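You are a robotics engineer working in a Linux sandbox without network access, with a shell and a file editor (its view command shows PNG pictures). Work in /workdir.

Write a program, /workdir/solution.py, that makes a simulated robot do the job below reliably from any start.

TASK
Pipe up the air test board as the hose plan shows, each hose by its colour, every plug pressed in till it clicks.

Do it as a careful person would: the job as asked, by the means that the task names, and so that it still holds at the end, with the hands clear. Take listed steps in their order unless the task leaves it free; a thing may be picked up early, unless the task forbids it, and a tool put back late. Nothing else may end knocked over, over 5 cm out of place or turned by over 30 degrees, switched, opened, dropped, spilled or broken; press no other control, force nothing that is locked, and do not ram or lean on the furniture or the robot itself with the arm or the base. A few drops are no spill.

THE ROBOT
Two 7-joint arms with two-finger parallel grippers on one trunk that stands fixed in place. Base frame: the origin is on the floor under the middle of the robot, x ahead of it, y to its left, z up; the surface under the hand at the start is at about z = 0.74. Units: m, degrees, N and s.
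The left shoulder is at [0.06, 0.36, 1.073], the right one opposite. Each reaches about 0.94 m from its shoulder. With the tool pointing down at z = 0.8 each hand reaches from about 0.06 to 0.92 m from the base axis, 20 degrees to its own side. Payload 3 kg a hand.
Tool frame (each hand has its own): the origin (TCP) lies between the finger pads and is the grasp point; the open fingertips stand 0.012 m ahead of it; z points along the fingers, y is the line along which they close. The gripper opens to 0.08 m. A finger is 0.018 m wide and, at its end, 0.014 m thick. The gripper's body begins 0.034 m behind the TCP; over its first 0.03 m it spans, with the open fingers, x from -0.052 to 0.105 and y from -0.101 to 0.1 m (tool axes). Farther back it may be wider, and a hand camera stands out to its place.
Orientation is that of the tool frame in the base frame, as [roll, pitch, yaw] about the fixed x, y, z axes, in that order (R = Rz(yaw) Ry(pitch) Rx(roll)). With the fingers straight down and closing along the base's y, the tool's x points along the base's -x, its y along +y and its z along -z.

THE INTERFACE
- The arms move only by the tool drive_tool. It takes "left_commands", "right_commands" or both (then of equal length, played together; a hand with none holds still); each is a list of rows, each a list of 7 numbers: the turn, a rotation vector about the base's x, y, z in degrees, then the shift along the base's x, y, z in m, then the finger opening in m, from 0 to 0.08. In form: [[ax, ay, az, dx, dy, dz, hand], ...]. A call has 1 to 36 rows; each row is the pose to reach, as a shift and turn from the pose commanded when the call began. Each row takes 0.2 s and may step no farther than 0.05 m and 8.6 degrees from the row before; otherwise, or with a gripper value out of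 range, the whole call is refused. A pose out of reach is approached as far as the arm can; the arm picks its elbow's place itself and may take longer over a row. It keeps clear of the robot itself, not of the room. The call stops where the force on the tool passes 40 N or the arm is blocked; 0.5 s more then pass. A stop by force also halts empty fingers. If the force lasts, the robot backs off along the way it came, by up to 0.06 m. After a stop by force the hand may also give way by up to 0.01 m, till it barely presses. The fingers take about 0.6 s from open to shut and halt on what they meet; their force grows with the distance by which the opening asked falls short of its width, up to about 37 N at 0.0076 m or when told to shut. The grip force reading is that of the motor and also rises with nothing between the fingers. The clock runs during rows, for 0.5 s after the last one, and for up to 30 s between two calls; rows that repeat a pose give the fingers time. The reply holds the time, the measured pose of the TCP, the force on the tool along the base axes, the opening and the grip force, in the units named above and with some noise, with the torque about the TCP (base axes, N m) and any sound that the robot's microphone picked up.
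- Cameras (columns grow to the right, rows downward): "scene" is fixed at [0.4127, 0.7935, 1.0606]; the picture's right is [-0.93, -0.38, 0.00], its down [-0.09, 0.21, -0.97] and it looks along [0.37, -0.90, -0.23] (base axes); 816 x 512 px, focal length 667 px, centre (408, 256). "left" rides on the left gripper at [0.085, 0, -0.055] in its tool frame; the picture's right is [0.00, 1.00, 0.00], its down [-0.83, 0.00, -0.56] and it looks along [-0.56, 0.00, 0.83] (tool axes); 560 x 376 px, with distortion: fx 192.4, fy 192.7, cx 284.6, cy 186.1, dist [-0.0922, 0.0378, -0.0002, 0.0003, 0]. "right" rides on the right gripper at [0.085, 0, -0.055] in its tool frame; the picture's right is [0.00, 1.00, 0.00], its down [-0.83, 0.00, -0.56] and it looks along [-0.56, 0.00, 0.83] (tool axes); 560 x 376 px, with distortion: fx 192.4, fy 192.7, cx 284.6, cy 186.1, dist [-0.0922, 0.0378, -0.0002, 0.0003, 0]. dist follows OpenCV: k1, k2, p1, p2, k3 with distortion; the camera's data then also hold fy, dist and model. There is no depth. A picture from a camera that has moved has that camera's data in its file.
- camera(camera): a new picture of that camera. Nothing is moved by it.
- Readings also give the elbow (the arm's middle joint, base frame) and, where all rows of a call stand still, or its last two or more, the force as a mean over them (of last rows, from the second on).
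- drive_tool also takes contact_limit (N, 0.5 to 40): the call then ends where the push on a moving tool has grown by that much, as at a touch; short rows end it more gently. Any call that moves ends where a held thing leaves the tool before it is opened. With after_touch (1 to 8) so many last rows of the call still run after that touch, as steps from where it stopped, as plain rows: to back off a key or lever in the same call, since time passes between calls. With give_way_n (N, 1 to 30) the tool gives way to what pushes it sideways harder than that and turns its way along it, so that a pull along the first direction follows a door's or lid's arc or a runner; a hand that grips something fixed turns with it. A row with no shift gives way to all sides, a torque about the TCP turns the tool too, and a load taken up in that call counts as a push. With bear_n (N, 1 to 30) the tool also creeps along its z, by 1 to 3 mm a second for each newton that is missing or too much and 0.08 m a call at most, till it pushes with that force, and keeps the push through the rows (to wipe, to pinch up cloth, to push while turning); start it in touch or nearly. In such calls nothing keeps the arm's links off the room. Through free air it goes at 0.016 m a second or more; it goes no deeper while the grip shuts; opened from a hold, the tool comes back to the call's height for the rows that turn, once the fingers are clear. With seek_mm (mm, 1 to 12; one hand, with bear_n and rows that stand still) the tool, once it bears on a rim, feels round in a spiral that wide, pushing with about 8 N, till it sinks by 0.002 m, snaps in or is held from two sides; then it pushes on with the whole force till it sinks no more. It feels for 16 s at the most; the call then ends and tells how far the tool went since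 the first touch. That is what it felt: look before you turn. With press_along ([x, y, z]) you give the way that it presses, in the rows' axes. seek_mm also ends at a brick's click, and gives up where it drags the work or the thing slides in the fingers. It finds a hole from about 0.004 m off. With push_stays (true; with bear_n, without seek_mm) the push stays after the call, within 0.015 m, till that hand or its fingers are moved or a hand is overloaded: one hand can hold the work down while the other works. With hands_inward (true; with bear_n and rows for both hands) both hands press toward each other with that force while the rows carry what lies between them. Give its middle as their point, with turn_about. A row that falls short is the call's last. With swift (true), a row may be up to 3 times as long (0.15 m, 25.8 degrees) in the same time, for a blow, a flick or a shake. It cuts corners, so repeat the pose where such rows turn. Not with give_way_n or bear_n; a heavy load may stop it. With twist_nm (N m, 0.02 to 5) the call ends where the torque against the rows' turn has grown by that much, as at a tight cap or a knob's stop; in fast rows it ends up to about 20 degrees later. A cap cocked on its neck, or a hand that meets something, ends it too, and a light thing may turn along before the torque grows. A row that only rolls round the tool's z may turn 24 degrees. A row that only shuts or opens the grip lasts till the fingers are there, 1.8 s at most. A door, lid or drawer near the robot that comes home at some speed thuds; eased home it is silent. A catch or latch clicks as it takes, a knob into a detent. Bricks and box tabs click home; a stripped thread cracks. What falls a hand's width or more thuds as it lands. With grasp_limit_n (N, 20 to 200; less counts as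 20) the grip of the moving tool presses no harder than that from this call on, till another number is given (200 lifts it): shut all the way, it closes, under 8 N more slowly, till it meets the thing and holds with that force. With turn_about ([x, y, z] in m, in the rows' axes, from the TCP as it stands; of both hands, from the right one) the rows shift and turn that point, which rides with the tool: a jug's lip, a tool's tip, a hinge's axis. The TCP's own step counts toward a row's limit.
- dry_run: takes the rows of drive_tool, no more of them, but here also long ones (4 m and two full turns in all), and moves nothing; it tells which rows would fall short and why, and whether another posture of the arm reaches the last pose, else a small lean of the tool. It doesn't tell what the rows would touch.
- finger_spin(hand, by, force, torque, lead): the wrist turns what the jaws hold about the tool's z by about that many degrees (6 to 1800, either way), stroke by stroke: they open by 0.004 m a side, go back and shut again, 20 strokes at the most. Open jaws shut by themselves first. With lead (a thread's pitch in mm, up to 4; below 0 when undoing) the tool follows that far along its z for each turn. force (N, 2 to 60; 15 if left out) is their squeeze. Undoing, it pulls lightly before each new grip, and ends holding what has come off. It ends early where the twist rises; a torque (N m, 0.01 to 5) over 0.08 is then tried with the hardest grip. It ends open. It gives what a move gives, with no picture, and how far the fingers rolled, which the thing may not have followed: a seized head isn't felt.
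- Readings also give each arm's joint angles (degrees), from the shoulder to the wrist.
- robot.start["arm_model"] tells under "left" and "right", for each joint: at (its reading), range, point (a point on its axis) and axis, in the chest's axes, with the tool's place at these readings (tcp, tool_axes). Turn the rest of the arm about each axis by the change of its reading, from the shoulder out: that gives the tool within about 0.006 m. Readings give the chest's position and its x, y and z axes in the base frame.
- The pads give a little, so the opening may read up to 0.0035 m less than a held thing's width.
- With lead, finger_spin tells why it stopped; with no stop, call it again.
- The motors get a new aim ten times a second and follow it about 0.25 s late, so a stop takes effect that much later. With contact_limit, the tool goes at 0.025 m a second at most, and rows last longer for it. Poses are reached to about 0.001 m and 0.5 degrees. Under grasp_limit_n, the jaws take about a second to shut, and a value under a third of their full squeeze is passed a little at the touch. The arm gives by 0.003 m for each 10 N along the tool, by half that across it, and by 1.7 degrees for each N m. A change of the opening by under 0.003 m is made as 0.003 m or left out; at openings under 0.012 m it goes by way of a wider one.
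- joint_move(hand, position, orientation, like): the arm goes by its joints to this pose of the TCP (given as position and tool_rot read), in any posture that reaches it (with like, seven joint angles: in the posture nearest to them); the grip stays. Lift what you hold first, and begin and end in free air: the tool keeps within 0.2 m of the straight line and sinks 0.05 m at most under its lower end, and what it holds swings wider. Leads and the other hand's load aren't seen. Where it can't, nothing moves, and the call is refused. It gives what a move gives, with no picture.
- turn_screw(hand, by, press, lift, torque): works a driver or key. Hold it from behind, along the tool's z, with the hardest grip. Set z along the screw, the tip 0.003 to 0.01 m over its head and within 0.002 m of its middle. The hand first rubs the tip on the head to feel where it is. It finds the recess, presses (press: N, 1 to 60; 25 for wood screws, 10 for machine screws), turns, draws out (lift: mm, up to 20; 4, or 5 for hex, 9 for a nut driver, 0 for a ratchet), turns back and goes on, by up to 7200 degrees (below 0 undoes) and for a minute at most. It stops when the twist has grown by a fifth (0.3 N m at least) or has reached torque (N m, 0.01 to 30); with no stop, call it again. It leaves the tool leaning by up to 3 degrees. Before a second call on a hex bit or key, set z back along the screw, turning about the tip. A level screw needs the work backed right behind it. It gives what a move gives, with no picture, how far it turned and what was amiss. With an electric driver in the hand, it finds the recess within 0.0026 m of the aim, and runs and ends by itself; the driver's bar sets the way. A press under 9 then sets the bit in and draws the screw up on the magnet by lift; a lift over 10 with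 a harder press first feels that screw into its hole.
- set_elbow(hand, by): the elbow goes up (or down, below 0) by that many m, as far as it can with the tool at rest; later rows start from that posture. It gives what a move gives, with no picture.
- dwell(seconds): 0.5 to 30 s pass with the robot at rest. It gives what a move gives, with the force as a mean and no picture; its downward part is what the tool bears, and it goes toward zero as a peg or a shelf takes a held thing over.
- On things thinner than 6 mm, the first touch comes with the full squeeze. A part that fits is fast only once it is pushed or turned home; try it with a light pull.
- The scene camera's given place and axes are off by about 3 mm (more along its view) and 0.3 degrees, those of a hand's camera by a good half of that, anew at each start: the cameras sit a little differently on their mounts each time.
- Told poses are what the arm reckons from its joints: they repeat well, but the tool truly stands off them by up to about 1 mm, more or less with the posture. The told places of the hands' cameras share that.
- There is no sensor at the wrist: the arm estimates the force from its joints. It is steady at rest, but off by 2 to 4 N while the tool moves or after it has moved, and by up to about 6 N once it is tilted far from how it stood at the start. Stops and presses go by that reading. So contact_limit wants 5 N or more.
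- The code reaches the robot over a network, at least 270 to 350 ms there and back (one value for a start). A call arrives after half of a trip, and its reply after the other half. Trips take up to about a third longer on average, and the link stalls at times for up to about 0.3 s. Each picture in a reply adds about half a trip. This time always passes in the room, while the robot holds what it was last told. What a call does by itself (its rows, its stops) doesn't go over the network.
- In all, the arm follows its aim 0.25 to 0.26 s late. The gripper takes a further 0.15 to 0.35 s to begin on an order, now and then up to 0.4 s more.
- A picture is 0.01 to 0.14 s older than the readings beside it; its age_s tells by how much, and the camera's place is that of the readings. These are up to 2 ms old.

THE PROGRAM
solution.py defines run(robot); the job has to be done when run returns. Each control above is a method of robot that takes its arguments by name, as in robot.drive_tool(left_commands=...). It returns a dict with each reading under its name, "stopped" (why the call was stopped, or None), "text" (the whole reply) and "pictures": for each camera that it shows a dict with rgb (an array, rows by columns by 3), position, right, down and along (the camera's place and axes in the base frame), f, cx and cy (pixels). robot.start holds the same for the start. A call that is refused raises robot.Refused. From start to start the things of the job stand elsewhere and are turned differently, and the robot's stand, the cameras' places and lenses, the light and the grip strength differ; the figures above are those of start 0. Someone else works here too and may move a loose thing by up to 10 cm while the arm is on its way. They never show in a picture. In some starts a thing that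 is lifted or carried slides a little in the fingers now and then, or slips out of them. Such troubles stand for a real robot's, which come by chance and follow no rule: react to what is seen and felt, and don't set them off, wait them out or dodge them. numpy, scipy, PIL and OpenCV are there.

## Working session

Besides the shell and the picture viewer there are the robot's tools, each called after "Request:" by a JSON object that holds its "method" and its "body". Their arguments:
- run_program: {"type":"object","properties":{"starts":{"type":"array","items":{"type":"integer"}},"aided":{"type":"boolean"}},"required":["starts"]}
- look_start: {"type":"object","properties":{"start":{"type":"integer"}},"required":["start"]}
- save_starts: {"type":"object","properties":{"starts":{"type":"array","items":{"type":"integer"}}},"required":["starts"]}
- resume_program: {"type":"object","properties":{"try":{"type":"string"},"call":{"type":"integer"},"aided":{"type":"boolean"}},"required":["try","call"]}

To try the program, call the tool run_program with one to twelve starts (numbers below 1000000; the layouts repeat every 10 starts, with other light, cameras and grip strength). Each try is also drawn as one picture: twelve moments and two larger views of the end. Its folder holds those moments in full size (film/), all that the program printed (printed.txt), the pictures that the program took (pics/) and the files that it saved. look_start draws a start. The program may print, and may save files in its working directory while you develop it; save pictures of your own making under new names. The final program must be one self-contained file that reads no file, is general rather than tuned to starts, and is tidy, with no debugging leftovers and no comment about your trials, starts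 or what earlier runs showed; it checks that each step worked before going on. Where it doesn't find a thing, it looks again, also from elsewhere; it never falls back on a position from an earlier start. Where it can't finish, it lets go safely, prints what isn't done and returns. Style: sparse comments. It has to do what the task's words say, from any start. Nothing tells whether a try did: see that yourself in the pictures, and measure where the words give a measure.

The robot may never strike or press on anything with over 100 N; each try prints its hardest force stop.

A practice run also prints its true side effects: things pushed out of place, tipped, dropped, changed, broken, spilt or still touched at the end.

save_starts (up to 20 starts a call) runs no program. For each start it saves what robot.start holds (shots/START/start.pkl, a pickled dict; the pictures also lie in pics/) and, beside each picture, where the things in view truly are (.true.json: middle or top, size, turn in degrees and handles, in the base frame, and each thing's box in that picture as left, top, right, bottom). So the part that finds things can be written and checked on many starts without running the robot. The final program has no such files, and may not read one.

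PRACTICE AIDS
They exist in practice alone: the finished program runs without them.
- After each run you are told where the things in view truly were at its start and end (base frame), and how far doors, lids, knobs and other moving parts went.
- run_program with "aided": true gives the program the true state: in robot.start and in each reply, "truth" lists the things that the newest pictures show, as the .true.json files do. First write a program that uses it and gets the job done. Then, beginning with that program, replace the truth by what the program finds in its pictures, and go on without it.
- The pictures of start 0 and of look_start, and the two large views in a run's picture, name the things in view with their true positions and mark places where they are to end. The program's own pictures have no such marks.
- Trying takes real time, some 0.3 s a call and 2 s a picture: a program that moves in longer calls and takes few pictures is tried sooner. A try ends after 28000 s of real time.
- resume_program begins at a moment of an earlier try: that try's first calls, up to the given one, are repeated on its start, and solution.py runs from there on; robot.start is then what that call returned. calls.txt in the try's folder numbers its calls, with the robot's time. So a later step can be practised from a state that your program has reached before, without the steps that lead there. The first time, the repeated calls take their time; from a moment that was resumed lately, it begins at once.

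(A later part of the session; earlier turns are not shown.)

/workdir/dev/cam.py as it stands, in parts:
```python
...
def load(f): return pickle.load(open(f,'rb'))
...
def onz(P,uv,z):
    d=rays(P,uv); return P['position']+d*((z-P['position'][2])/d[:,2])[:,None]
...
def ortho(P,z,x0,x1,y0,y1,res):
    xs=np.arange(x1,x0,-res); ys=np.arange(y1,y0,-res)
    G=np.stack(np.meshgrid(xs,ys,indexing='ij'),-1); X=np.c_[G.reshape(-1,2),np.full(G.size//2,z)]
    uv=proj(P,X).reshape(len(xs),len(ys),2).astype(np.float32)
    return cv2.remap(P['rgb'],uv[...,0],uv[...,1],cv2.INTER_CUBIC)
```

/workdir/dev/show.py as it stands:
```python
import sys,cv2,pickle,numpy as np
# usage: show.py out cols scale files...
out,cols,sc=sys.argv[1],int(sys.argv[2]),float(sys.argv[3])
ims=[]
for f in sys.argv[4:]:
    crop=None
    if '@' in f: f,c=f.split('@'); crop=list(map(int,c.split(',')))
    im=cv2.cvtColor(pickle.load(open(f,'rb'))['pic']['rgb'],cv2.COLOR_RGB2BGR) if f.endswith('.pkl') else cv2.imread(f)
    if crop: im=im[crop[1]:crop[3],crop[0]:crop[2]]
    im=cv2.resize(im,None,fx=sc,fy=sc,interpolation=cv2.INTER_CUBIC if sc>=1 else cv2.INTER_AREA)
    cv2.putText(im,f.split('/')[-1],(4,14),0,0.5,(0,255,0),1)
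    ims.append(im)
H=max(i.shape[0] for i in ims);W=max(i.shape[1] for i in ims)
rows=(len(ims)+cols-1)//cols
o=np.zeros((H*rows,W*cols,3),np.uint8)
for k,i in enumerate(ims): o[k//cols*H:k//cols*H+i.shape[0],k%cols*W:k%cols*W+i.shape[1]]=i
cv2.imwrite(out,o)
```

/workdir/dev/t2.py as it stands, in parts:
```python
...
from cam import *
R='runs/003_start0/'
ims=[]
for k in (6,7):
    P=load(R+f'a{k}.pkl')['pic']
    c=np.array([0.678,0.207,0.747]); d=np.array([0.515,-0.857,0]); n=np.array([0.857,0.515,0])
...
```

View /workdir/v/a.png

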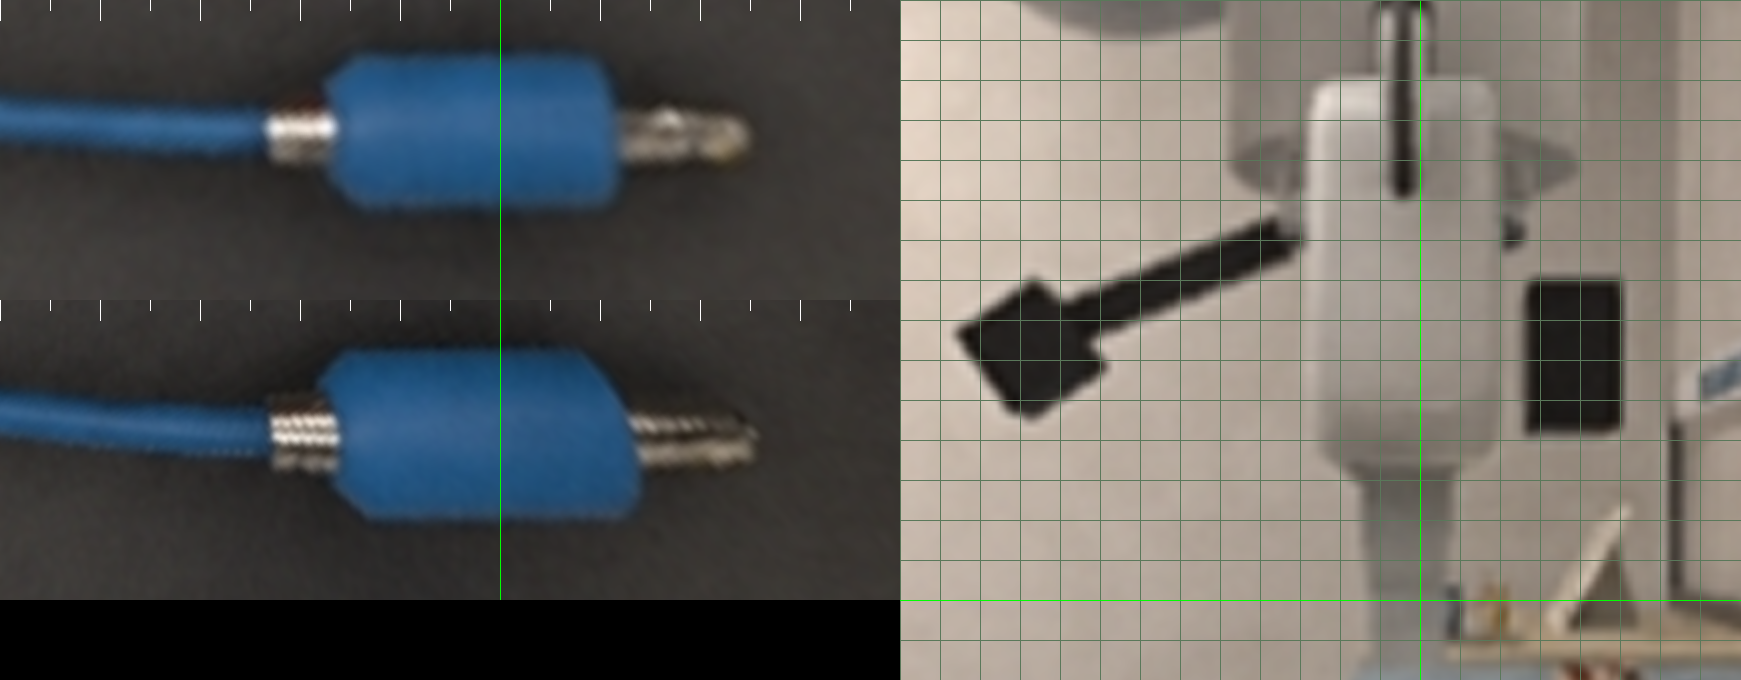

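Request:
{"method": "run_program", "body": {"starts": [0], "aided": true}}

```text
start 0: the program ran to its end; ended at 38 s after 28 calls; force stops 0; side effects: ab blue1 a is still touched; picture: runs/005_start0/film.png
truly, at the start (base frame, m): blue air hose middle [0.643, 0.302, 0.743]; blue hose plug middle [0.678, 0.207, 0.747], turned 31.0 degrees; blue hose plug middle [0.71, 0.226, 0.747], turned -150.0 degrees; blue air hose middle [0.732, -0.446, 0.743]; blue hose plug middle [0.703, -0.349, 0.747], turned 6.0 degrees; blue hose plug middle [0.741, -0.345, 0.747], turned -175.0 degrees; blue air hose middle [0.807, -0.415, 0.743]; blue hose plug middle [0.783, -0.317, 0.747], turned 3.0 degrees; blue hose plug middle [0.821, -0.315, 0.747], turned -178.0 degrees; yellow air hose middle [0.643, -0.453, 0.743]; yellow hose plug middle [0.613, -0.356, 0.747], turned -179.0 degrees; yellow hose plug middle [0.651, -0.352, 0.747], turned -176.0 degrees; yellow air hose middle [0.769, 0.268, 0.743]; yellow hose plug middle [0.765, 0.167, 0.747], turned 10.0 degrees; yellow hose plug middle [0.803, 0.172, 0.747], turned -173.0 degrees; yellow air hose middle [0.877, 0.311, 0.743]
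truly, at the end (base frame, m): blue air hose middle [0.686, 0.224, 1.033]; blue hose plug middle [0.659, 0.199, 1.117], turned 179.0 degrees; blue hose plug middle [0.703, 0.219, 0.861], turned 39.0 degrees; blue air hose middle [0.732, -0.446, 0.743]; blue hose plug middle [0.703, -0.349, 0.747], turned 6.0 degrees; blue hose plug middle [0.741, -0.345, 0.747], turned -175.0 degrees; blue air hose middle [0.807, -0.415, 0.743]; blue hose plug middle [0.783, -0.317, 0.747], turned 3.0 degrees; blue hose plug middle [0.821, -0.315, 0.747], turned -178.0 degrees; yellow air hose middle [0.643, -0.453, 0.743]; yellow hose plug middle [0.613, -0.356, 0.747], turned -179.0 degrees; yellow hose plug middle [0.651, -0.352, 0.747], turned -176.0 degrees; yellow air hose middle [0.769, 0.268, 0.743]; yellow hose plug middle [0.765, 0.167, 0.747], turned 10.0 degrees; yellow hose plug middle [0.803, 0.172, 0.747], turned -173.0 degrees; yellow air hose middle [0.877, 0.311, 0.743]
2087 0.7565] err [-0.1  0.7 -1.1] 0.1 F [2.0, -0.5, 0.7] g 0.0294 0.1 stop None pics [] t 12.6 2.0
move left [0.677  0.2087 0.7565] err [ 0.3 -0.4  0.3] 0.1 F [2.1, -0.8, 0.7] g 0.0128 37.0 stop None pics [] t 14.8 2.1
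move left [0.677  0.2087 0.8565] err [-0.7 -0.1 -0.8] 0.1 F [3.1, -0.1, -0.3] g 0.0128 36.2 stop None pics [] t 16.9 3.1
move left [0.677  0.2087 1.0065] err [-0.2  0.5  0.4] 0.1 F [3.2, -0.6, -0.6] g 0.0125 36.7 stop None pics [] t 19.7 3.3
move left [0.65 0.2  1.12] err [ 0.4 -0.3 -0.2] 0.3 F [2.3, -1.3, 1.2] g 0.0125 36.6 stop None pics [] t 25.0 10.2
    {'name': 'blue air hose', 'centre': [0.687, 0.23, 1.035], 'corners': [[0.68, 0.247, 1.04], [0.659, 0.199, 1.139], [0.659, 0.199, 1.139], [0.705, 0.232, 0.89]], 'top_z': 1.158}
    {'name': 'blue hose plug', 'centre': [0.659, 0.199, 1.117], 'size': [0.014, 0.014, 0.047], 'yaw': 179.0, 'tilt': 1, 'foot_top_z': [1.094, 1.141]}
    {'name': 'blue hose plug', 'centre': [0.705, 0.231, 0.864], 'size': [0.014, 0.014, 0.047], 'yaw': 41.0, 'tilt': 1, 'foot_top_z': [0.84, 0.887]}
    {'name': 'blue air hose', 'centre': [0.686, 0.224, 1.033], 'corners': [[0.68, 0.241, 1.025], [0.659, 0.199, 1.139], [0.659, 0.199, 1.139], [0.703, 0.219, 0.883]], 'top_z': 1.158}
    {'name': 'blue hose plug', 'centre': [0.659, 0.199, 1.117], 'size': [0.014, 0.014, 0.047], 'yaw': 179.0, 'tilt': 1, 'foot_top_z': [1.094, 1.141]}
    {'name': 'blue hose plug', 'centre': [0.703, 0.219, 0.861], 'size': [0.014, 0.014, 0.047], 'yaw': 39.0, 'tilt': 3, 'foot_top_z': [0.837, 0.885]}
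    {'name': 'blue air hose', 'centre': [0.686, 0.224, 1.033], 'corners': [[0.68, 0.241, 1.025], [0.659, 0.199, 1.139], [0.659, 0.199, 1.139], [0.703, 0.219, 0.883]], 'top_z': 1.158}
    {'name': 'blue hose plug', 'centre': [0.659, 0.199, 1.117], 'size': [0.014, 0.014, 0.047], 'yaw': 179.0, 'tilt': 1, 'foot_top_z': [1.094, 1.141]}
    {'name': 'blue hose plug', 'centre': [0.703, 0.219, 0.861], 'size': [0.014, 0.014, 0.047], 'yaw': 39.0, 'tilt': 3, 'foot_top_z': [0.837, 0.885]}
    {'name': 'blue air hose', 'centre': [0.686, 0.224, 1.033], 'corners': [[0.68, 0.241, 1.025], [0.659, 0.199, 1.139], [0.659, 0.199, 1.139], [0.703, 0.219, 0.883]], 'top_z': 1.158}
    {'name': 'blue hose plug', 'centre': [0.659, 0.199, 1.117], 'size': [0.014, 0.014, 0.047], 'yaw': 179.0, 'tilt': 1, 'foot_top_z': [1.094, 1.141]}
    {'name': 'blue hose plug', 'centre': [0.703, 0.219, 0.861], 'size': [0.014, 0.014, 0.047], 'yaw': 39.0, 'tilt': 3, 'foot_top_z': [0.837, 0.885]}
```

```bash
cd /workdir; R=runs/005_start0; python3 dev/show.py v/a.png 3 1.1 $R/p1.pkl $R/p2.pkl $R/p3.pkl $R/p4.pkl $R/r3.pkl $R/p6.pkl;  python3 dev/show.py v/b.png 2 1.0 $R/s4.pkl $R/s5.pkl $R/film/11*.png; ls $R/film; grep move $R/printed.txt | cut -c1-160
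```

```text
00_0s.png
01_9s.png
02_15s.png
03_18s.png
04_20s.png
05_25s.png
06_25s.png
07_26s.png
08_29s.png
09_32s.png
10_35s.png
11_38s.png
move right [ 0.62 -0.2   0.98] err [-0.5 -0.5  0.4] 0.1 F [-1.7, 2.5, -3.5] g 0.08 0.1 stop None pics [] t 4.3 5.1
move left [0.677  0.2087 0.8565] err [ 0.   0.6 -0.3] 0.1 F [2.4, -0.4, 0.7] g 0.0294 0.1 stop None pics [] t 8.6 3.9
move left [0.677  0.2087 0.7865] err [ 0.  -1.   1.7] 0.1 F [2.3, -1.0, 0.5] g 0.0294 0.3 stop None pics [] t 10.4 1.3
move left [0.677  0.2087 0.7565] err [-0.1  0.7 -1.1] 0.1 F [2.0, -0.5, 0.7] g 0.0294 0.1 stop None pics [] t 12.6 2.0
move left [0.677  0.2087 0.7565] err [ 0.3 -0.4  0.3] 0.1 F [2.1, -0.8, 0.7] g 0.0128 37.0 stop None pics [] t 14.8 2.1
move left [0.677  0.2087 0.8565] err [-0.7 -0.1 -0.8] 0.1 F [3.1, -0.1, -0.3] g 0.0128 36.2 stop None pics [] t 16.9 3.1
move left [0.677  0.2087 1.0065] err [-0.2  0.5  0.4] 0.1 F [3.2, -0.6, -0.6] g 0.0125 36.7 stop None pics [] t 19.7 3.3
move left [0.65 0.2  1.12] err [ 0.4 -0.3 -0.2] 0.3 F [2.3, -1.3, 1.2] g 0.0125 36.6 stop None pics [] t 25.0 10.2
```

View /workdir/v/a.png

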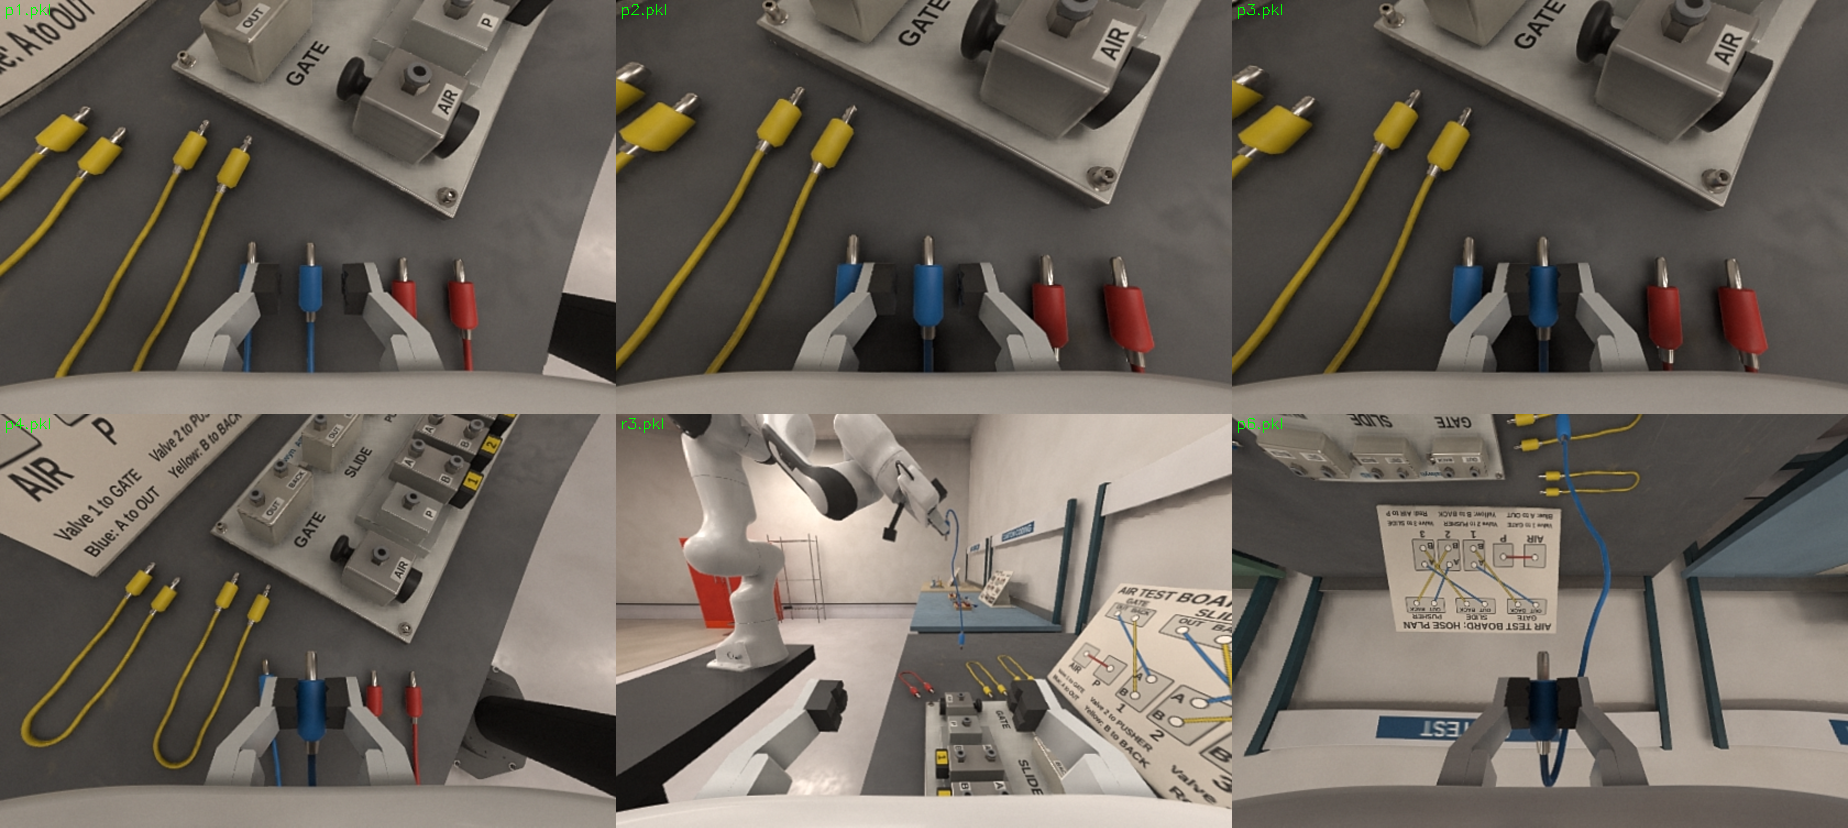

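View /workdir/v/b.png

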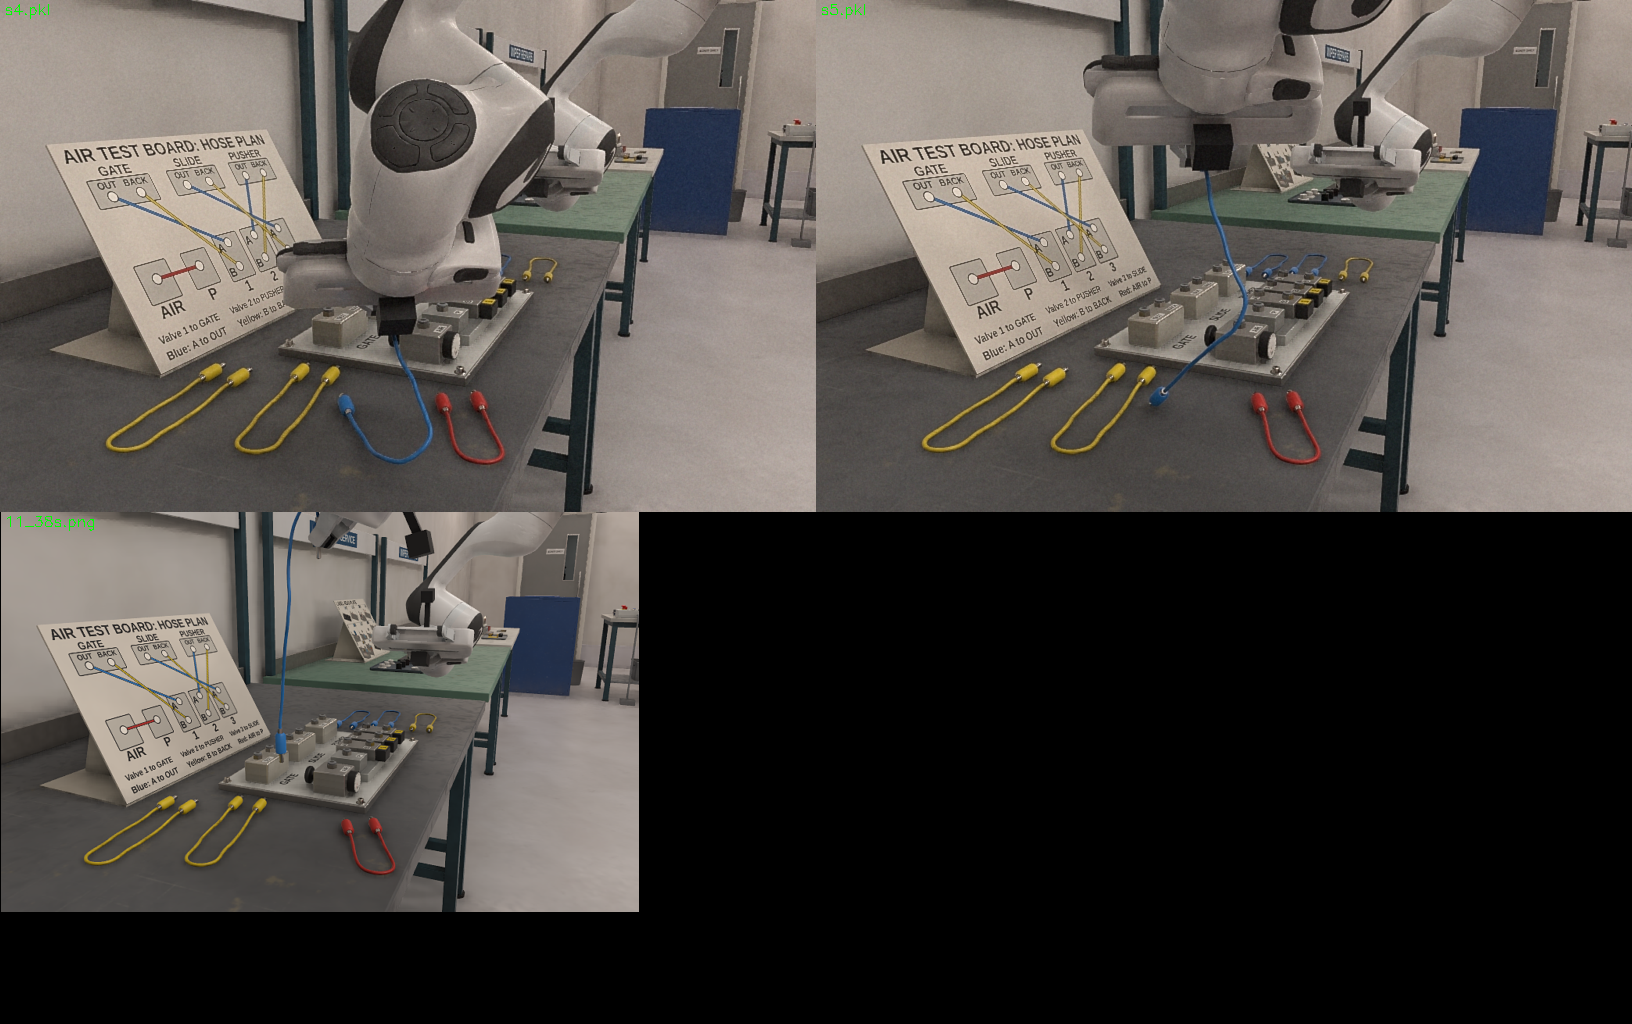

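```bash
cd /workdir; cat > dev/t3.py <<'EOF'
import sys; sys.path.insert(0,'dev')
from cam import *
R='runs/003_start0/'
P={k:load(R+f'a{k}.pkl')['pic'] for k in range(9)}
def patch(P,c,r=0.008):
    return ortho(P,c[2],c[0]-r,c[0]+r-1e-9,c[1]-r,c[1]+r-1e-9,0.0004).astype(float).mean(2)
def height(k0,uv,ks,r=0.008):
    out=[]
    for k in ks:
        best=(-1,)
        for z in np.arange(0.74,0.81,0.0005):
            c=onz(P[k0],[uv],z)[0]; a=patch(P[k0],c,r)
            for dx in (-0.001,0,0.001):
                b=patch(P[k],c+[dx,0,0],r)
                n=min(a.shape[0],b.shape[0]); m=min(a.shape[1],b.shape[1])
                s=np.corrcoef(a[:n,:m].ravel(),b[:n,:m].ravel())[0,1]
                if s>best[0]: best=(round(s,2),c.round(4))
        out.append(best)
    return out
f=lambda u,v:((u-952)/1.7,v/1.7)
for n,uv in {'lab1B':f(1468,262),'sol1':f(1425,190),'labP':f(1604,260),'labAIR':f(1800,262),'GATE':f(1612,388),'SLIDE':f(1425,388),'SO':f(1455,470),'1B':f(1421,272)}.items():
    print(n,height(4,uv,[5,3]))
im=ortho(P[3],0.789,0.58,0.88,-0.28,0.16,0.0003)
for i,x in enumerate(np.arange(0.88,0.58,-0.02)): cv2.putText(im,f'{x:.2f}',(0,int((0.88-x)/0.0003)+4),0,0.4,(0,255,0)); cv2.line(im,(30,int((0.88-x)/0.0003)),(60,int((0.88-x)/0.0003)),(0,255,0))
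for i,y in enumerate(np.arange(0.16,-0.28,-0.02)): cv2.putText(im,f'{y:.2f}',(int((0.16-y)/0.0003)-15,12),0,0.4,(0,255,0)); cv2.line(im,(int((0.16-y)/0.0003),15),(int((0.16-y)/0.0003),40),(0,255,0))
cv2.imwrite('v/a.png',im[...,::-1])
EOF
python3 dev/t3.py
```

```text
lab1B [(np.float64(0.96), array([ 0.6625, -0.0386,  0.789 ])), (np.float64(0.75), array([ 0.6623, -0.0387,  0.7895]))]
sol1 [(np.float64(0.96), array([ 0.6383, -0.0534,  0.788 ])), (np.float64(0.92), array([ 0.6383, -0.0534,  0.788 ]))]
labP [(np.float64(0.95), array([0.6611, 0.0099, 0.789 ])), (np.float64(0.81), array([0.6609, 0.0097, 0.7895]))]
labAIR [(np.float64(0.97), array([0.6609, 0.0835, 0.789 ])), (np.float64(0.75), array([0.6607, 0.0829, 0.7895]))]
GATE [(np.float64(0.97), array([0.7651, 0.0624, 0.752 ])), (np.float64(0.93), array([0.7656, 0.0628, 0.7515]))]
SLIDE [(np.float64(0.95), array([ 0.7648, -0.0566,  0.7515])), (np.float64(0.96), array([ 0.7627, -0.0565,  0.7535]))]
SO [(np.float64(0.92), array([ 0.7944, -0.0383,  0.789 ])), (np.float64(0.86), array([ 0.7926, -0.0385,  0.79  ]))]
1B [(np.float64(0.91), array([ 0.6621, -0.0548,  0.798 ])), (np.float64(0.68), array([ 0.6611, -0.0547,  0.8   ]))]
```

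View /workdir/v/a.png

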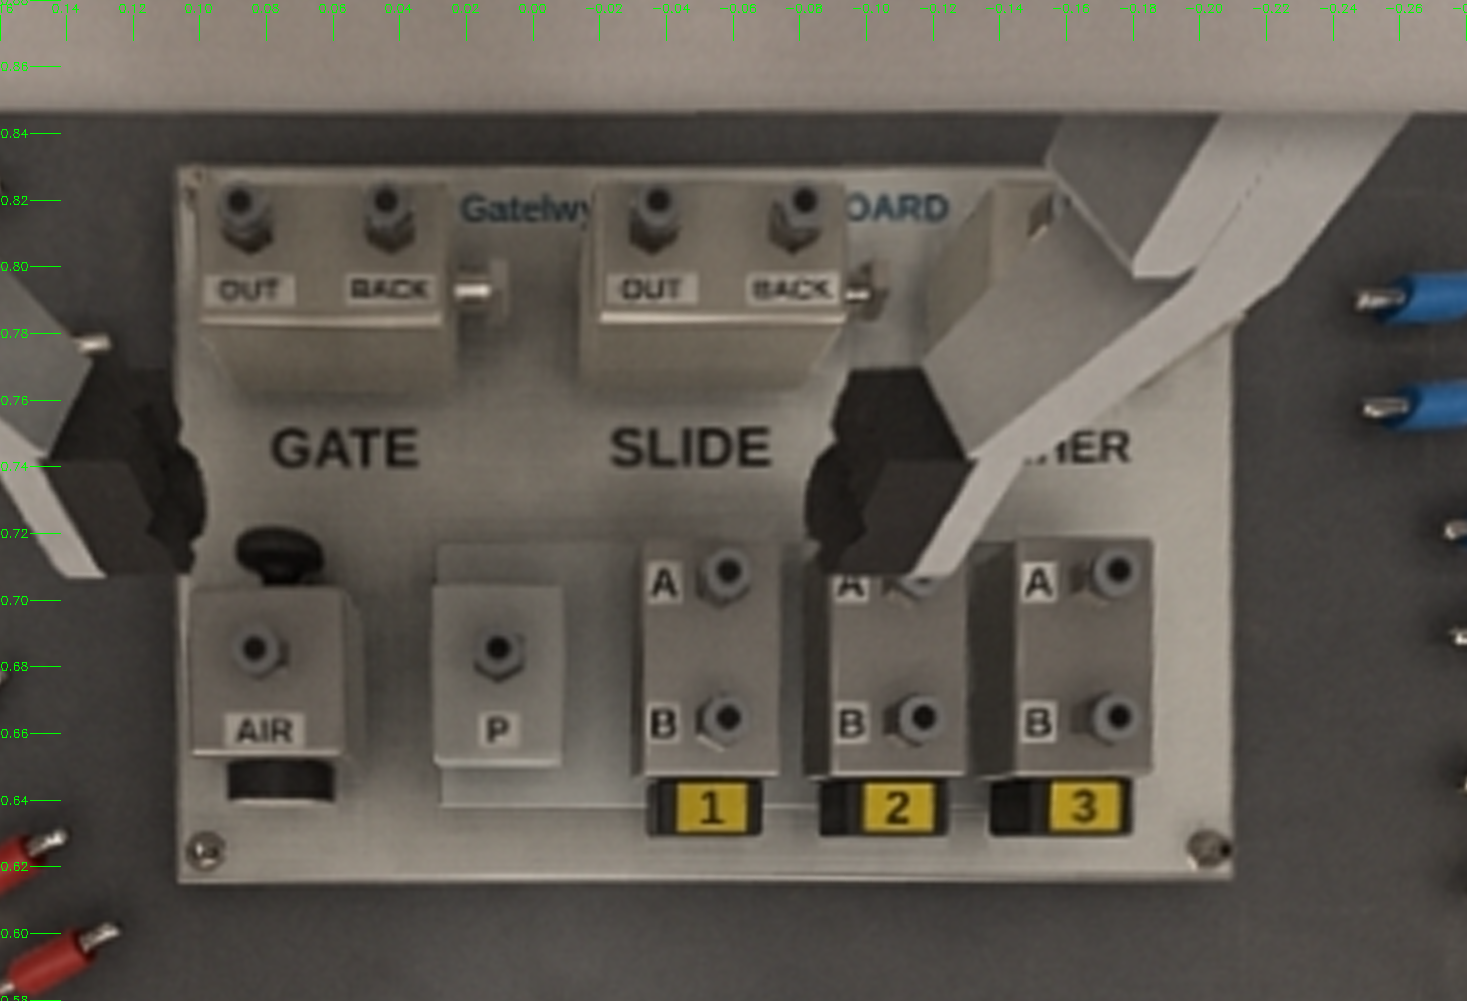

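```bash
cd /workdir; cat > dev/lib0.py <<'EOF'
import numpy as np, cv2, pickle, time
from scipy.spatial.transform import Rotation as Rot

Z=np.array([0,0,1.])
def rpy2R(r): return Rot.from_euler('xyz', r, degrees=True).as_matrix()
def R2rpy(R): return Rot.from_matrix(R).as_euler('xyz', degrees=True)
def rv(axis, deg): return Rot.from_rotvec(np.radians(deg)*np.array(axis,float)/np.linalg.norm(axis)).as_matrix()
DOWN = np.diag([-1.,1.,-1.])
def toolR(z, x):
    z=np.array(z,float); z/=np.linalg.norm(z); x=np.array(x,float); x=x-z*(x@z); x/=np.linalg.norm(x)
    return np.stack([x,np.cross(z,x),z],1)
def faceR(yaw,al):
    return rv(Z,yaw)@rv([0,1,0],-al)@DOWN
H=('left','right')
class Bot:
    def __init__(s, robot):
        s.r = robot; s.last = robot.start
        s.grip = {h: (0.0 if robot.start[h+'_grip_force']>10 else min(0.08,robot.start[h+'_grip_width'])) for h in H}
        s.cmd={h:s.pose(h) for h in H}
    def pose(s, h): return np.array(s.last[h+'_position']), rpy2R(s.last[h+'_tool_rot'])
    def go(s, hold=0, step=0.04, astep=7.5, **kw):
        T={h:kw.pop(h) for h in H if h in kw}
        D={}
        for h,t in T.items():
            p,R,g=(list(t)+[None]*3)[:3]
            p0,R0=s.cmd[h]
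            p=p0 if p is None else np.array(p,float); R=R0 if R is None else R
            if g is not None: s.grip[h]=g
            D[h]=(p-p0,Rot.from_matrix(R@R0.T).as_rotvec(degrees=True)); T[h]=(p,R)
        n=max(1,max(int(np.ceil(max(np.linalg.norm(d)/step,np.linalg.norm(w)/astep))) for d,w in D.values()))
        rows={h+'_commands':[[*map(float,w*k/n),*map(float,d*k/n),float(s.grip[h])] for k in list(range(1,n+1))+[n]*hold] for h,(d,w) in D.items()}
        t=time.time()
        s.last=s.r.drive_tool(**rows,**kw)
        for h,(p,R) in T.items():
            q,Q=s.pose(h); a=np.degrees(Rot.from_matrix(Q@R.T).magnitude())
            s.cmd[h]=(p,R) if not s.last['stopped'] and np.linalg.norm(q-p)<0.008 and a<3 and 'bear_n' not in kw else (q,Q)
            print('go',h,q,'err',np.round((q-p)*1000,1),round(a,1),'F',s.last[h+'_contact_force'],'g',s.last[h+'_grip_width'],s.last[h+'_grip_force'],'t',s.last['time_s'],round(time.time()-t,1))
        known=('time_s','left_','right_','chest','truth','stopped in')
        ex=[l for l in s.last['text'].split('\n') if not l.startswith(known) and 'joints allow' not in l]
        if s.last['stopped'] or ex: print('    ',s.last['stopped'],ex)
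        return s.last
    def move(s,h,p=None,R=None,g=None,**kw): return s.go(**{h:(p,R,g)},**kw)
    def pic(s, c, name=None):
        r = s.r.camera(camera=c)
        P = r['pictures'][c]; s.truth=r.get('truth')
        if name: pickle.dump({'pic':P,'read':{k:v for k,v in s.last.items() if k!='pictures'}, 'truth':r.get('truth')}, open(name+'.pkl','wb'))
        return P
    def things(s):
        t=s.truth
        return t['things'] if isinstance(t,dict) else t
    def near(s,p,name='plug'):
        return min((t for t in s.things() if name in t['name']),key=lambda t:np.linalg.norm(np.array(t['centre'])-p))
PORT={'3B':(0.663,-0.167),'2B':(0.663,-0.111),'1B':(0.663,-0.055),'3A':(0.705,-0.167),'2A':(0.705,-0.111),'1A':(0.705,-0.055),'P':(0.684,0.011),'AIR':(0.683,0.081),'GO':(0.812,0.085),'GB':(0.812,0.043),'SO':(0.812,-0.035),'SB':(0.812,-0.077),'PO':(0.812,-0.155),'PB':(0.812,-0.197)}
EOF
cat > dev/m4.py <<'EOF'
def run(robot):
    b = Bot(robot)
    c=np.array([0.678,0.207,0.747]); d=np.array([0.515,-0.857,0]); A=41; al=np.radians(A)
    R=toolR(d*np.cos(al)-Z*np.sin(al),Z)
    p=c-d*0.008+Z*0.009
    b.go(left=(p+Z*0.1,R,0.028),right=([0.55,-0.1,0.98],faceR(45,47),0.05))
    b.move('left',p+Z*0.02,R)
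    b.move('left',p,R,step=0.007)
    b.move('left',g=0.0); b.pic('left','p3')
    b.move('left',p+Z*0.33,R)
    b.move('left',[0.65,0.22,1.17],faceR(-45,A),hold=5)
    b.pic('right','r0'); t=b.near([0.68,0.2,0.9]); print(t); print(b.near([0.65,0.22,1.17]))
    c2=np.array(t['centre']); R2=faceR(45,47); f=rv(Z,45)@np.array([1,0,0.])
    p2=c2+Z*0.006-f*0.005
    b.move('right',p2-f*0.06,R2); b.pic('right','r1'); print(b.near(c2))
    b.move('right',p2,R2,step=0.015); b.pic('right','r2'); print(b.near(c2))
    b.move('right',g=0.0); b.pic('right','r3'); t=b.near(c2); print(t)
    q,Q=b.pose('right'); tip2=Q.T@(np.array(t['centre'])-Z*0.0235-q)
    b.pic('scene','s1')
    b.go(left=([0.74,0.16,0.95],),right=([0.72,-0.04,0.95],))
    b.pic('left','l1'); t=b.near([0.74,0.16,0.95]); print(t)
    q,Q=b.pose('left'); tip1=Q.T@(np.array(t['centre'])-Z*0.0235-q)
    print('tips',tip1,tip2)
    P=np.array([*PORT['GO'],0.798]); R1=faceR(-30,A)
    b.go(left=(P+Z*0.05-R1@tip1,R1),right=([0.74,-0.10,0.93],faceR(60,47)))
    b.pic('left','l2'); b.pic('scene','s2')
    b.move('left',P+Z*0.004-R1@tip1,step=0.015); b.pic('left','l3'); print(b.near(P))
    for k in range(1,11):
        r=b.move('left',P+Z*(0.004-0.0025*k)-R1@tip1,hold=1)
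        if r['left_contact_force'][2]>28: break
    b.pic('left','l4'); print(b.near(P)); b.pic('scene','s3')
EOF
cat dev/lib0.py dev/m4.py > solution.py
```

```text
(no output)
```

Request:
{"method": "run_program", "body": {"starts": [0], "aided": true}}

```text
start 0: the program ran to its end; ended at 49 s after 34 calls; force stops 0; side effects: ab blue1 a is still touched; picture: runs/006_start0/film.png
truly, at the start (base frame, m): blue air hose middle [0.643, 0.302, 0.743]; blue hose plug middle [0.678, 0.207, 0.747], turned 31.0 degrees; blue hose plug middle [0.71, 0.226, 0.747], turned -150.0 degrees; blue air hose middle [0.732, -0.446, 0.743]; blue hose plug middle [0.703, -0.349, 0.747], turned 6.0 degrees; blue hose plug middle [0.741, -0.345, 0.747], turned -175.0 degrees; blue air hose middle [0.807, -0.415, 0.743]; blue hose plug middle [0.783, -0.317, 0.747], turned 3.0 degrees; blue hose plug middle [0.821, -0.315, 0.747], turned -178.0 degrees; yellow air hose middle [0.643, -0.453, 0.743]; yellow hose plug middle [0.613, -0.356, 0.747], turned -179.0 degrees; yellow hose plug middle [0.651, -0.352, 0.747], turned -176.0 degrees; yellow air hose middle [0.769, 0.268, 0.743]; yellow hose plug middle [0.765, 0.167, 0.747], turned 10.0 degrees; yellow hose plug middle [0.803, 0.172, 0.747], turned -173.0 degrees; yellow air hose middle [0.877, 0.311, 0.743]
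truly, at the end (base frame, m): blue air hose middle [0.851, 0.107, 0.785]; blue hose plug middle [0.813, 0.085, 0.808], turned 154.0 degrees; blue hose plug middle [0.75, 0.14, 0.749], turned -126.0 degrees; blue air hose middle [0.732, -0.446, 0.743]; blue hose plug middle [0.703, -0.349, 0.747], turned 6.0 degrees; blue hose plug middle [0.741, -0.345, 0.747], turned -175.0 degrees; blue air hose middle [0.807, -0.415, 0.743]; blue hose plug middle [0.783, -0.317, 0.747], turned 3.0 degrees; blue hose plug middle [0.821, -0.315, 0.747], turned -178.0 degrees; yellow air hose middle [0.643, -0.453, 0.743]; yellow hose plug middle [0.613, -0.356, 0.747], turned -179.0 degrees; yellow hose plug middle [0.651, -0.352, 0.747], turned -176.0 degrees; yellow air hose middle [0.769, 0.268, 0.743]; yellow hose plug middle [0.765, 0.167, 0.747], turned 9.0 degrees; yellow hose plug middle [0.803, 0.172, 0.747], turned -173.0 degrees; yellow air hose middle [0.877, 0.311, 0.743]
ize': [0.014, 0.014, 0.047], 'yaw': 27.0, 'tilt': 3, 'foot_top_z': [0.88, 0.928]}
go right [0.6651 0.1795 0.9119] err [-0.3  0.  -0.3] 0.0 F [0.0, -0.2, -1.6] g 0.0 26.1 t 25.8 2.0
{'name': 'blue hose plug', 'centre': [0.703, 0.21, 0.904], 'size': [0.014, 0.014, 0.047], 'yaw': 27.0, 'tilt': 3, 'foot_top_z': [0.88, 0.928]}
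go left [0.74   0.1606 0.9498] err [ 0.   0.6 -0.2] 0.4 F [2.5, -0.9, 1.1] g 0.0125 37.0 t 29.5 5.2
go right [ 0.7195 -0.0406  0.9502] err [-0.5 -0.6  0.2] 0.1 F [0.2, -0.3, -1.6] g 0.0 25.6 t 29.5 5.2
{'name': 'blue hose plug', 'centre': [0.746, 0.154, 0.942], 'size': [0.014, 0.014, 0.047], 'yaw': 139.0, 'tilt': 0, 'foot_top_z': [0.918, 0.965]}
tips [ 0.01386498 -0.00034784  0.02944302] [-0.00932658 -0.00523259  0.05690567]
go left [0.8044 0.0908 0.8798] err [-0.1  1.1  0.5] 0.2 F [1.7, 0.9, 0.7] g 0.0125 36.5 t 31.6 3.3
go right [ 0.732  -0.0802  0.9356] err [-8.  19.8  5.6] 4.9 F [-1.9, -1.4, 0.5] g 0.0 25.4 t 31.6 3.3
     None ['right hand out of reach, approached as far as the arm can: row 3 (row 3: joint 6, 7 at its end (1 is at the shoulder); short by 0.021 m and 5.0 degrees)']
go left [0.8051 0.0898 0.8337] err [0.6 0.1 0.4] 0.3 F [1.9, 0.5, 1.2] g 0.0125 36.8 t 34.3 3.2
{'name': 'blue hose plug', 'centre': [0.812, 0.085, 0.825], 'size': [0.014, 0.014, 0.047], 'yaw': 153.0, 'tilt': 0, 'foot_top_z': [0.802, 0.849]}
go left [0.8047 0.0901 0.8313] err [0.2 0.4 0.5] 0.3 F [1.8, 0.3, 0.9] g 0.0125 37.2 t 36.1 1.8
go left [0.8048 0.0899 0.8285] err [0.3 0.2 0.2] 0.3 F [2.0, 0.2, 1.1] g 0.0125 36.8 t 37.4 1.7
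go left [0.8049 0.0903 0.8271] err [0.4 0.6 1.3] 0.2 F [2.4, 0.8, 2.7] g 0.0125 37.0 t 38.7 2.1
go left [0.8049 0.0903 0.8262] err [0.4 0.6 2.9] 0.4 F [4.2, 1.1, 5.1] g 0.0125 37.1 t 40.0 2.5
go left [0.8048 0.0902 0.8253] err [0.3 0.5 4.5] 0.5 F [3.1, 0.9, 8.3] g 0.0125 37.6 t 41.2 2.2
go left [0.8049 0.0904 0.8219] err [0.4 0.7 3.6] 0.5 F [3.3, 0.8, 5.8] g 0.0125 37.1 t 42.5 2.1
go left [0.8048 0.0904 0.8216] err [0.3 0.7 5.8] 0.6 F [2.0, 0.7, 9.5] g 0.0125 37.1 t 43.8 1.7
go left [0.805  0.0905 0.8209] err [0.5 0.8 7.6] 0.5 F [2.2, 1.2, 12.3] g 0.0125 36.7 t 45.2 2.5
go left [0.805  0.0905 0.8204] err [0.5 0.8 9.6] 0.5 F [-0.1, 1.5, 15.4] g 0.0125 36.8 t 46.5 1.6
go left [0.8057 0.0899 0.8147] err [1.2 0.2 6.4] 0.6 F [-1.9, 3.2, 25.4] g 0.0125 37.2 t 47.8 2.0
     None ['heard: snap']
{'name': 'blue hose plug', 'centre': [0.813, 0.085, 0.808], 'size': [0.014, 0.014, 0.047], 'yaw': 154.0, 'tilt': 3, 'foot_top_z': [0.784, 0.832]}
```

```bash
cd /workdir; R=$(ls -d runs/*/ | tail -1); echo $R; cut -c1-260 $R/printed.txt; python3 dev/show.py v/a.png 3 1.1 $R/r0.pkl $R/r1.pkl $R/r2.pkl $R/r3.pkl $R/l1.pkl $R/l2.pkl $R/l3.pkl $R/l4.pkl;  python3 dev/show.py v/b.png 2 1.0 $R/s1.pkl $R/s2.pkl $R/s3.pkl
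```

```text
runs/006_start0/
go left [0.6742 0.2147 0.8558] err [ 0.3  0.8 -0.2] 0.3 F [3.0, 0.1, 0.4] g 0.0282 0.1 t 4.1 2.9
go right [ 0.55 -0.1   0.98] err [0. 0. 0.] 0.3 F [-0.5, -0.7, -1.5] g 0.0499 0.2 t 4.1 2.9
go left [0.6743 0.2144 0.7766] err [0.4 0.5 0.6] 0.1 F [2.5, 0.1, 0.4] g 0.0282 0.1 t 5.4 0.9
go left [0.6739 0.2134 0.7564] err [ 0.  -0.5  0.4] 0.1 F [2.9, -1.4, 0.3] g 0.0282 0.1 t 6.9 1.7
go left [0.6737 0.2134 0.7563] err [-0.2 -0.5  0.3] 0.0 F [2.8, -1.4, 0.4] g 0.0128 36.6 t 8.3 1.4
go left [0.6736 0.2142 1.0862] err [-0.3  0.3  0.2] 0.0 F [2.4, -0.3, 0.0] g 0.0125 37.2 t 11.6 5.1
go left [0.6497 0.2196 1.1705] err [-0.3 -0.4  0.5] 0.3 F [3.0, 0.7, 0.4] g 0.0125 37.6 t 18.0 11.9
{'name': 'blue hose plug', 'centre': [0.708, 0.222, 0.906], 'size': [0.014, 0.014, 0.047], 'yaw': 29.0, 'tilt': 1, 'foot_top_z': [0.882, 0.93]}
{'name': 'blue hose plug', 'centre': [0.656, 0.213, 1.162], 'size': [0.014, 0.014, 0.047], 'yaw': 139.0, 'tilt': 0, 'foot_top_z': [1.139, 1.186]}
go right [0.6618 0.1758 0.9116] err [-0.2 -0.2 -0.4] 0.2 F [-0.8, 0.1, -0.9] g 0.0499 0.1 t 21.4 6.5
{'name': 'blue hose plug', 'centre': [0.703, 0.21, 0.904], 'size': [0.014, 0.014, 0.047], 'yaw': 27.0, 'tilt': 3, 'foot_top_z': [0.88, 0.928]}
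go right [0.6654 0.1795 0.9122] err [-39.1 -39.    0.2] 0.7 F [0.0, -0.6, -1.8] g 0.0499 0.1 t 23.4 2.5
     None ['right hand out of reach, approached as far as the arm can: row 1 (row 1: joint 6 at its end (1 is at the shoulder); short by 0.01 m and 0.0 degrees)']
{'name': 'blue hose plug', 'centre': [0.703, 0.21, 0.904], 'size': [0.014, 0.014, 0.047], 'yaw': 27.0, 'tilt': 3, 'foot_top_z': [0.88, 0.928]}
go right [0.6651 0.1795 0.9119] err [-0.3  0.  -0.3] 0.0 F [0.0, -0.2, -1.6] g 0.0 26.1 t 25.8 2.0
{'name': 'blue hose plug', 'centre': [0.703, 0.21, 0.904], 'size': [0.014, 0.014, 0.047], 'yaw': 27.0, 'tilt': 3, 'foot_top_z': [0.88, 0.928]}
go left [0.74   0.1606 0.9498] err [ 0.   0.6 -0.2] 0.4 F [2.5, -0.9, 1.1] g 0.0125 37.0 t 29.5 5.2
go right [ 0.7195 -0.0406  0.9502] err [-0.5 -0.6  0.2] 0.1 F [0.2, -0.3, -1.6] g 0.0 25.6 t 29.5 5.2
{'name': 'blue hose plug', 'centre': [0.746, 0.154, 0.942], 'size': [0.014, 0.014, 0.047], 'yaw': 139.0, 'tilt': 0, 'foot_top_z': [0.918, 0.965]}
tips [ 0.01386498 -0.00034784  0.02944302] [-0.00932658 -0.00523259  0.05690567]
go left [0.8044 0.0908 0.8798] err [-0.1  1.1  0.5] 0.2 F [1.7, 0.9, 0.7] g 0.0125 36.5 t 31.6 3.3
go right [ 0.732  -0.0802  0.9356] err [-8.  19.8  5.6] 4.9 F [-1.9, -1.4, 0.5] g 0.0 25.4 t 31.6 3.3
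     None ['right hand out of reach, approached as far as the arm can: row 3 (row 3: joint 6, 7 at its end (1 is at the shoulder); short by 0.021 m and 5.0 degrees)']
go left [0.8051 0.0898 0.8337] err [0.6 0.1 0.4] 0.3 F [1.9, 0.5, 1.2] g 0.0125 36.8 t 34.3 3.2
{'name': 'blue hose plug', 'centre': [0.812, 0.085, 0.825], 'size': [0.014, 0.014, 0.047], 'yaw': 153.0, 'tilt': 0, 'foot_top_z': [0.802, 0.849]}
go left [0.8047 0.0901 0.8313] err [0.2 0.4 0.5] 0.3 F [1.8, 0.3, 0.9] g 0.0125 37.2 t 36.1 1.8
go left [0.8048 0.0899 0.8285] err [0.3 0.2 0.2] 0.3 F [2.0, 0.2, 1.1] g 0.0125 36.8 t 37.4 1.7
go left [0.8049 0.0903 0.8271] err [0.4 0.6 1.3] 0.2 F [2.4, 0.8, 2.7] g 0.0125 37.0 t 38.7 2.1
go left [0.8049 0.0903 0.8262] err [0.4 0.6 2.9] 0.4 F [4.2, 1.1, 5.1] g 0.0125 37.1 t 40.0 2.5
go left [0.8048 0.0902 0.8253] err [0.3 0.5 4.5] 0.5 F [3.1, 0.9, 8.3] g 0.0125 37.6 t 41.2 2.2
go left [0.8049 0.0904 0.8219] err [0.4 0.7 3.6] 0.5 F [3.3, 0.8, 5.8] g 0.0125 37.1 t 42.5 2.1
go left [0.8048 0.0904 0.8216] err [0.3 0.7 5.8] 0.6 F [2.0, 0.7, 9.5] g 0.0125 37.1 t 43.8 1.7
go left [0.805  0.0905 0.8209] err [0.5 0.8 7.6] 0.5 F [2.2, 1.2, 12.3] g 0.0125 36.7 t 45.2 2.5
go left [0.805  0.0905 0.8204] err [0.5 0.8 9.6] 0.5 F [-0.1, 1.5, 15.4] g 0.0125 36.8 t 46.5 1.6
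go left [0.8057 0.0899 0.8147] err [1.2 0.2 6.4] 0.6 F [-1.9, 3.2, 25.4] g 0.0125 37.2 t 47.8 2.0
     None ['heard: snap']
{'name': 'blue hose plug', 'centre': [0.813, 0.085, 0.808], 'size': [0.014, 0.014, 0.047], 'yaw': 154.0, 'tilt': 3, 'foot_top_z': [0.784, 0.832]}
```

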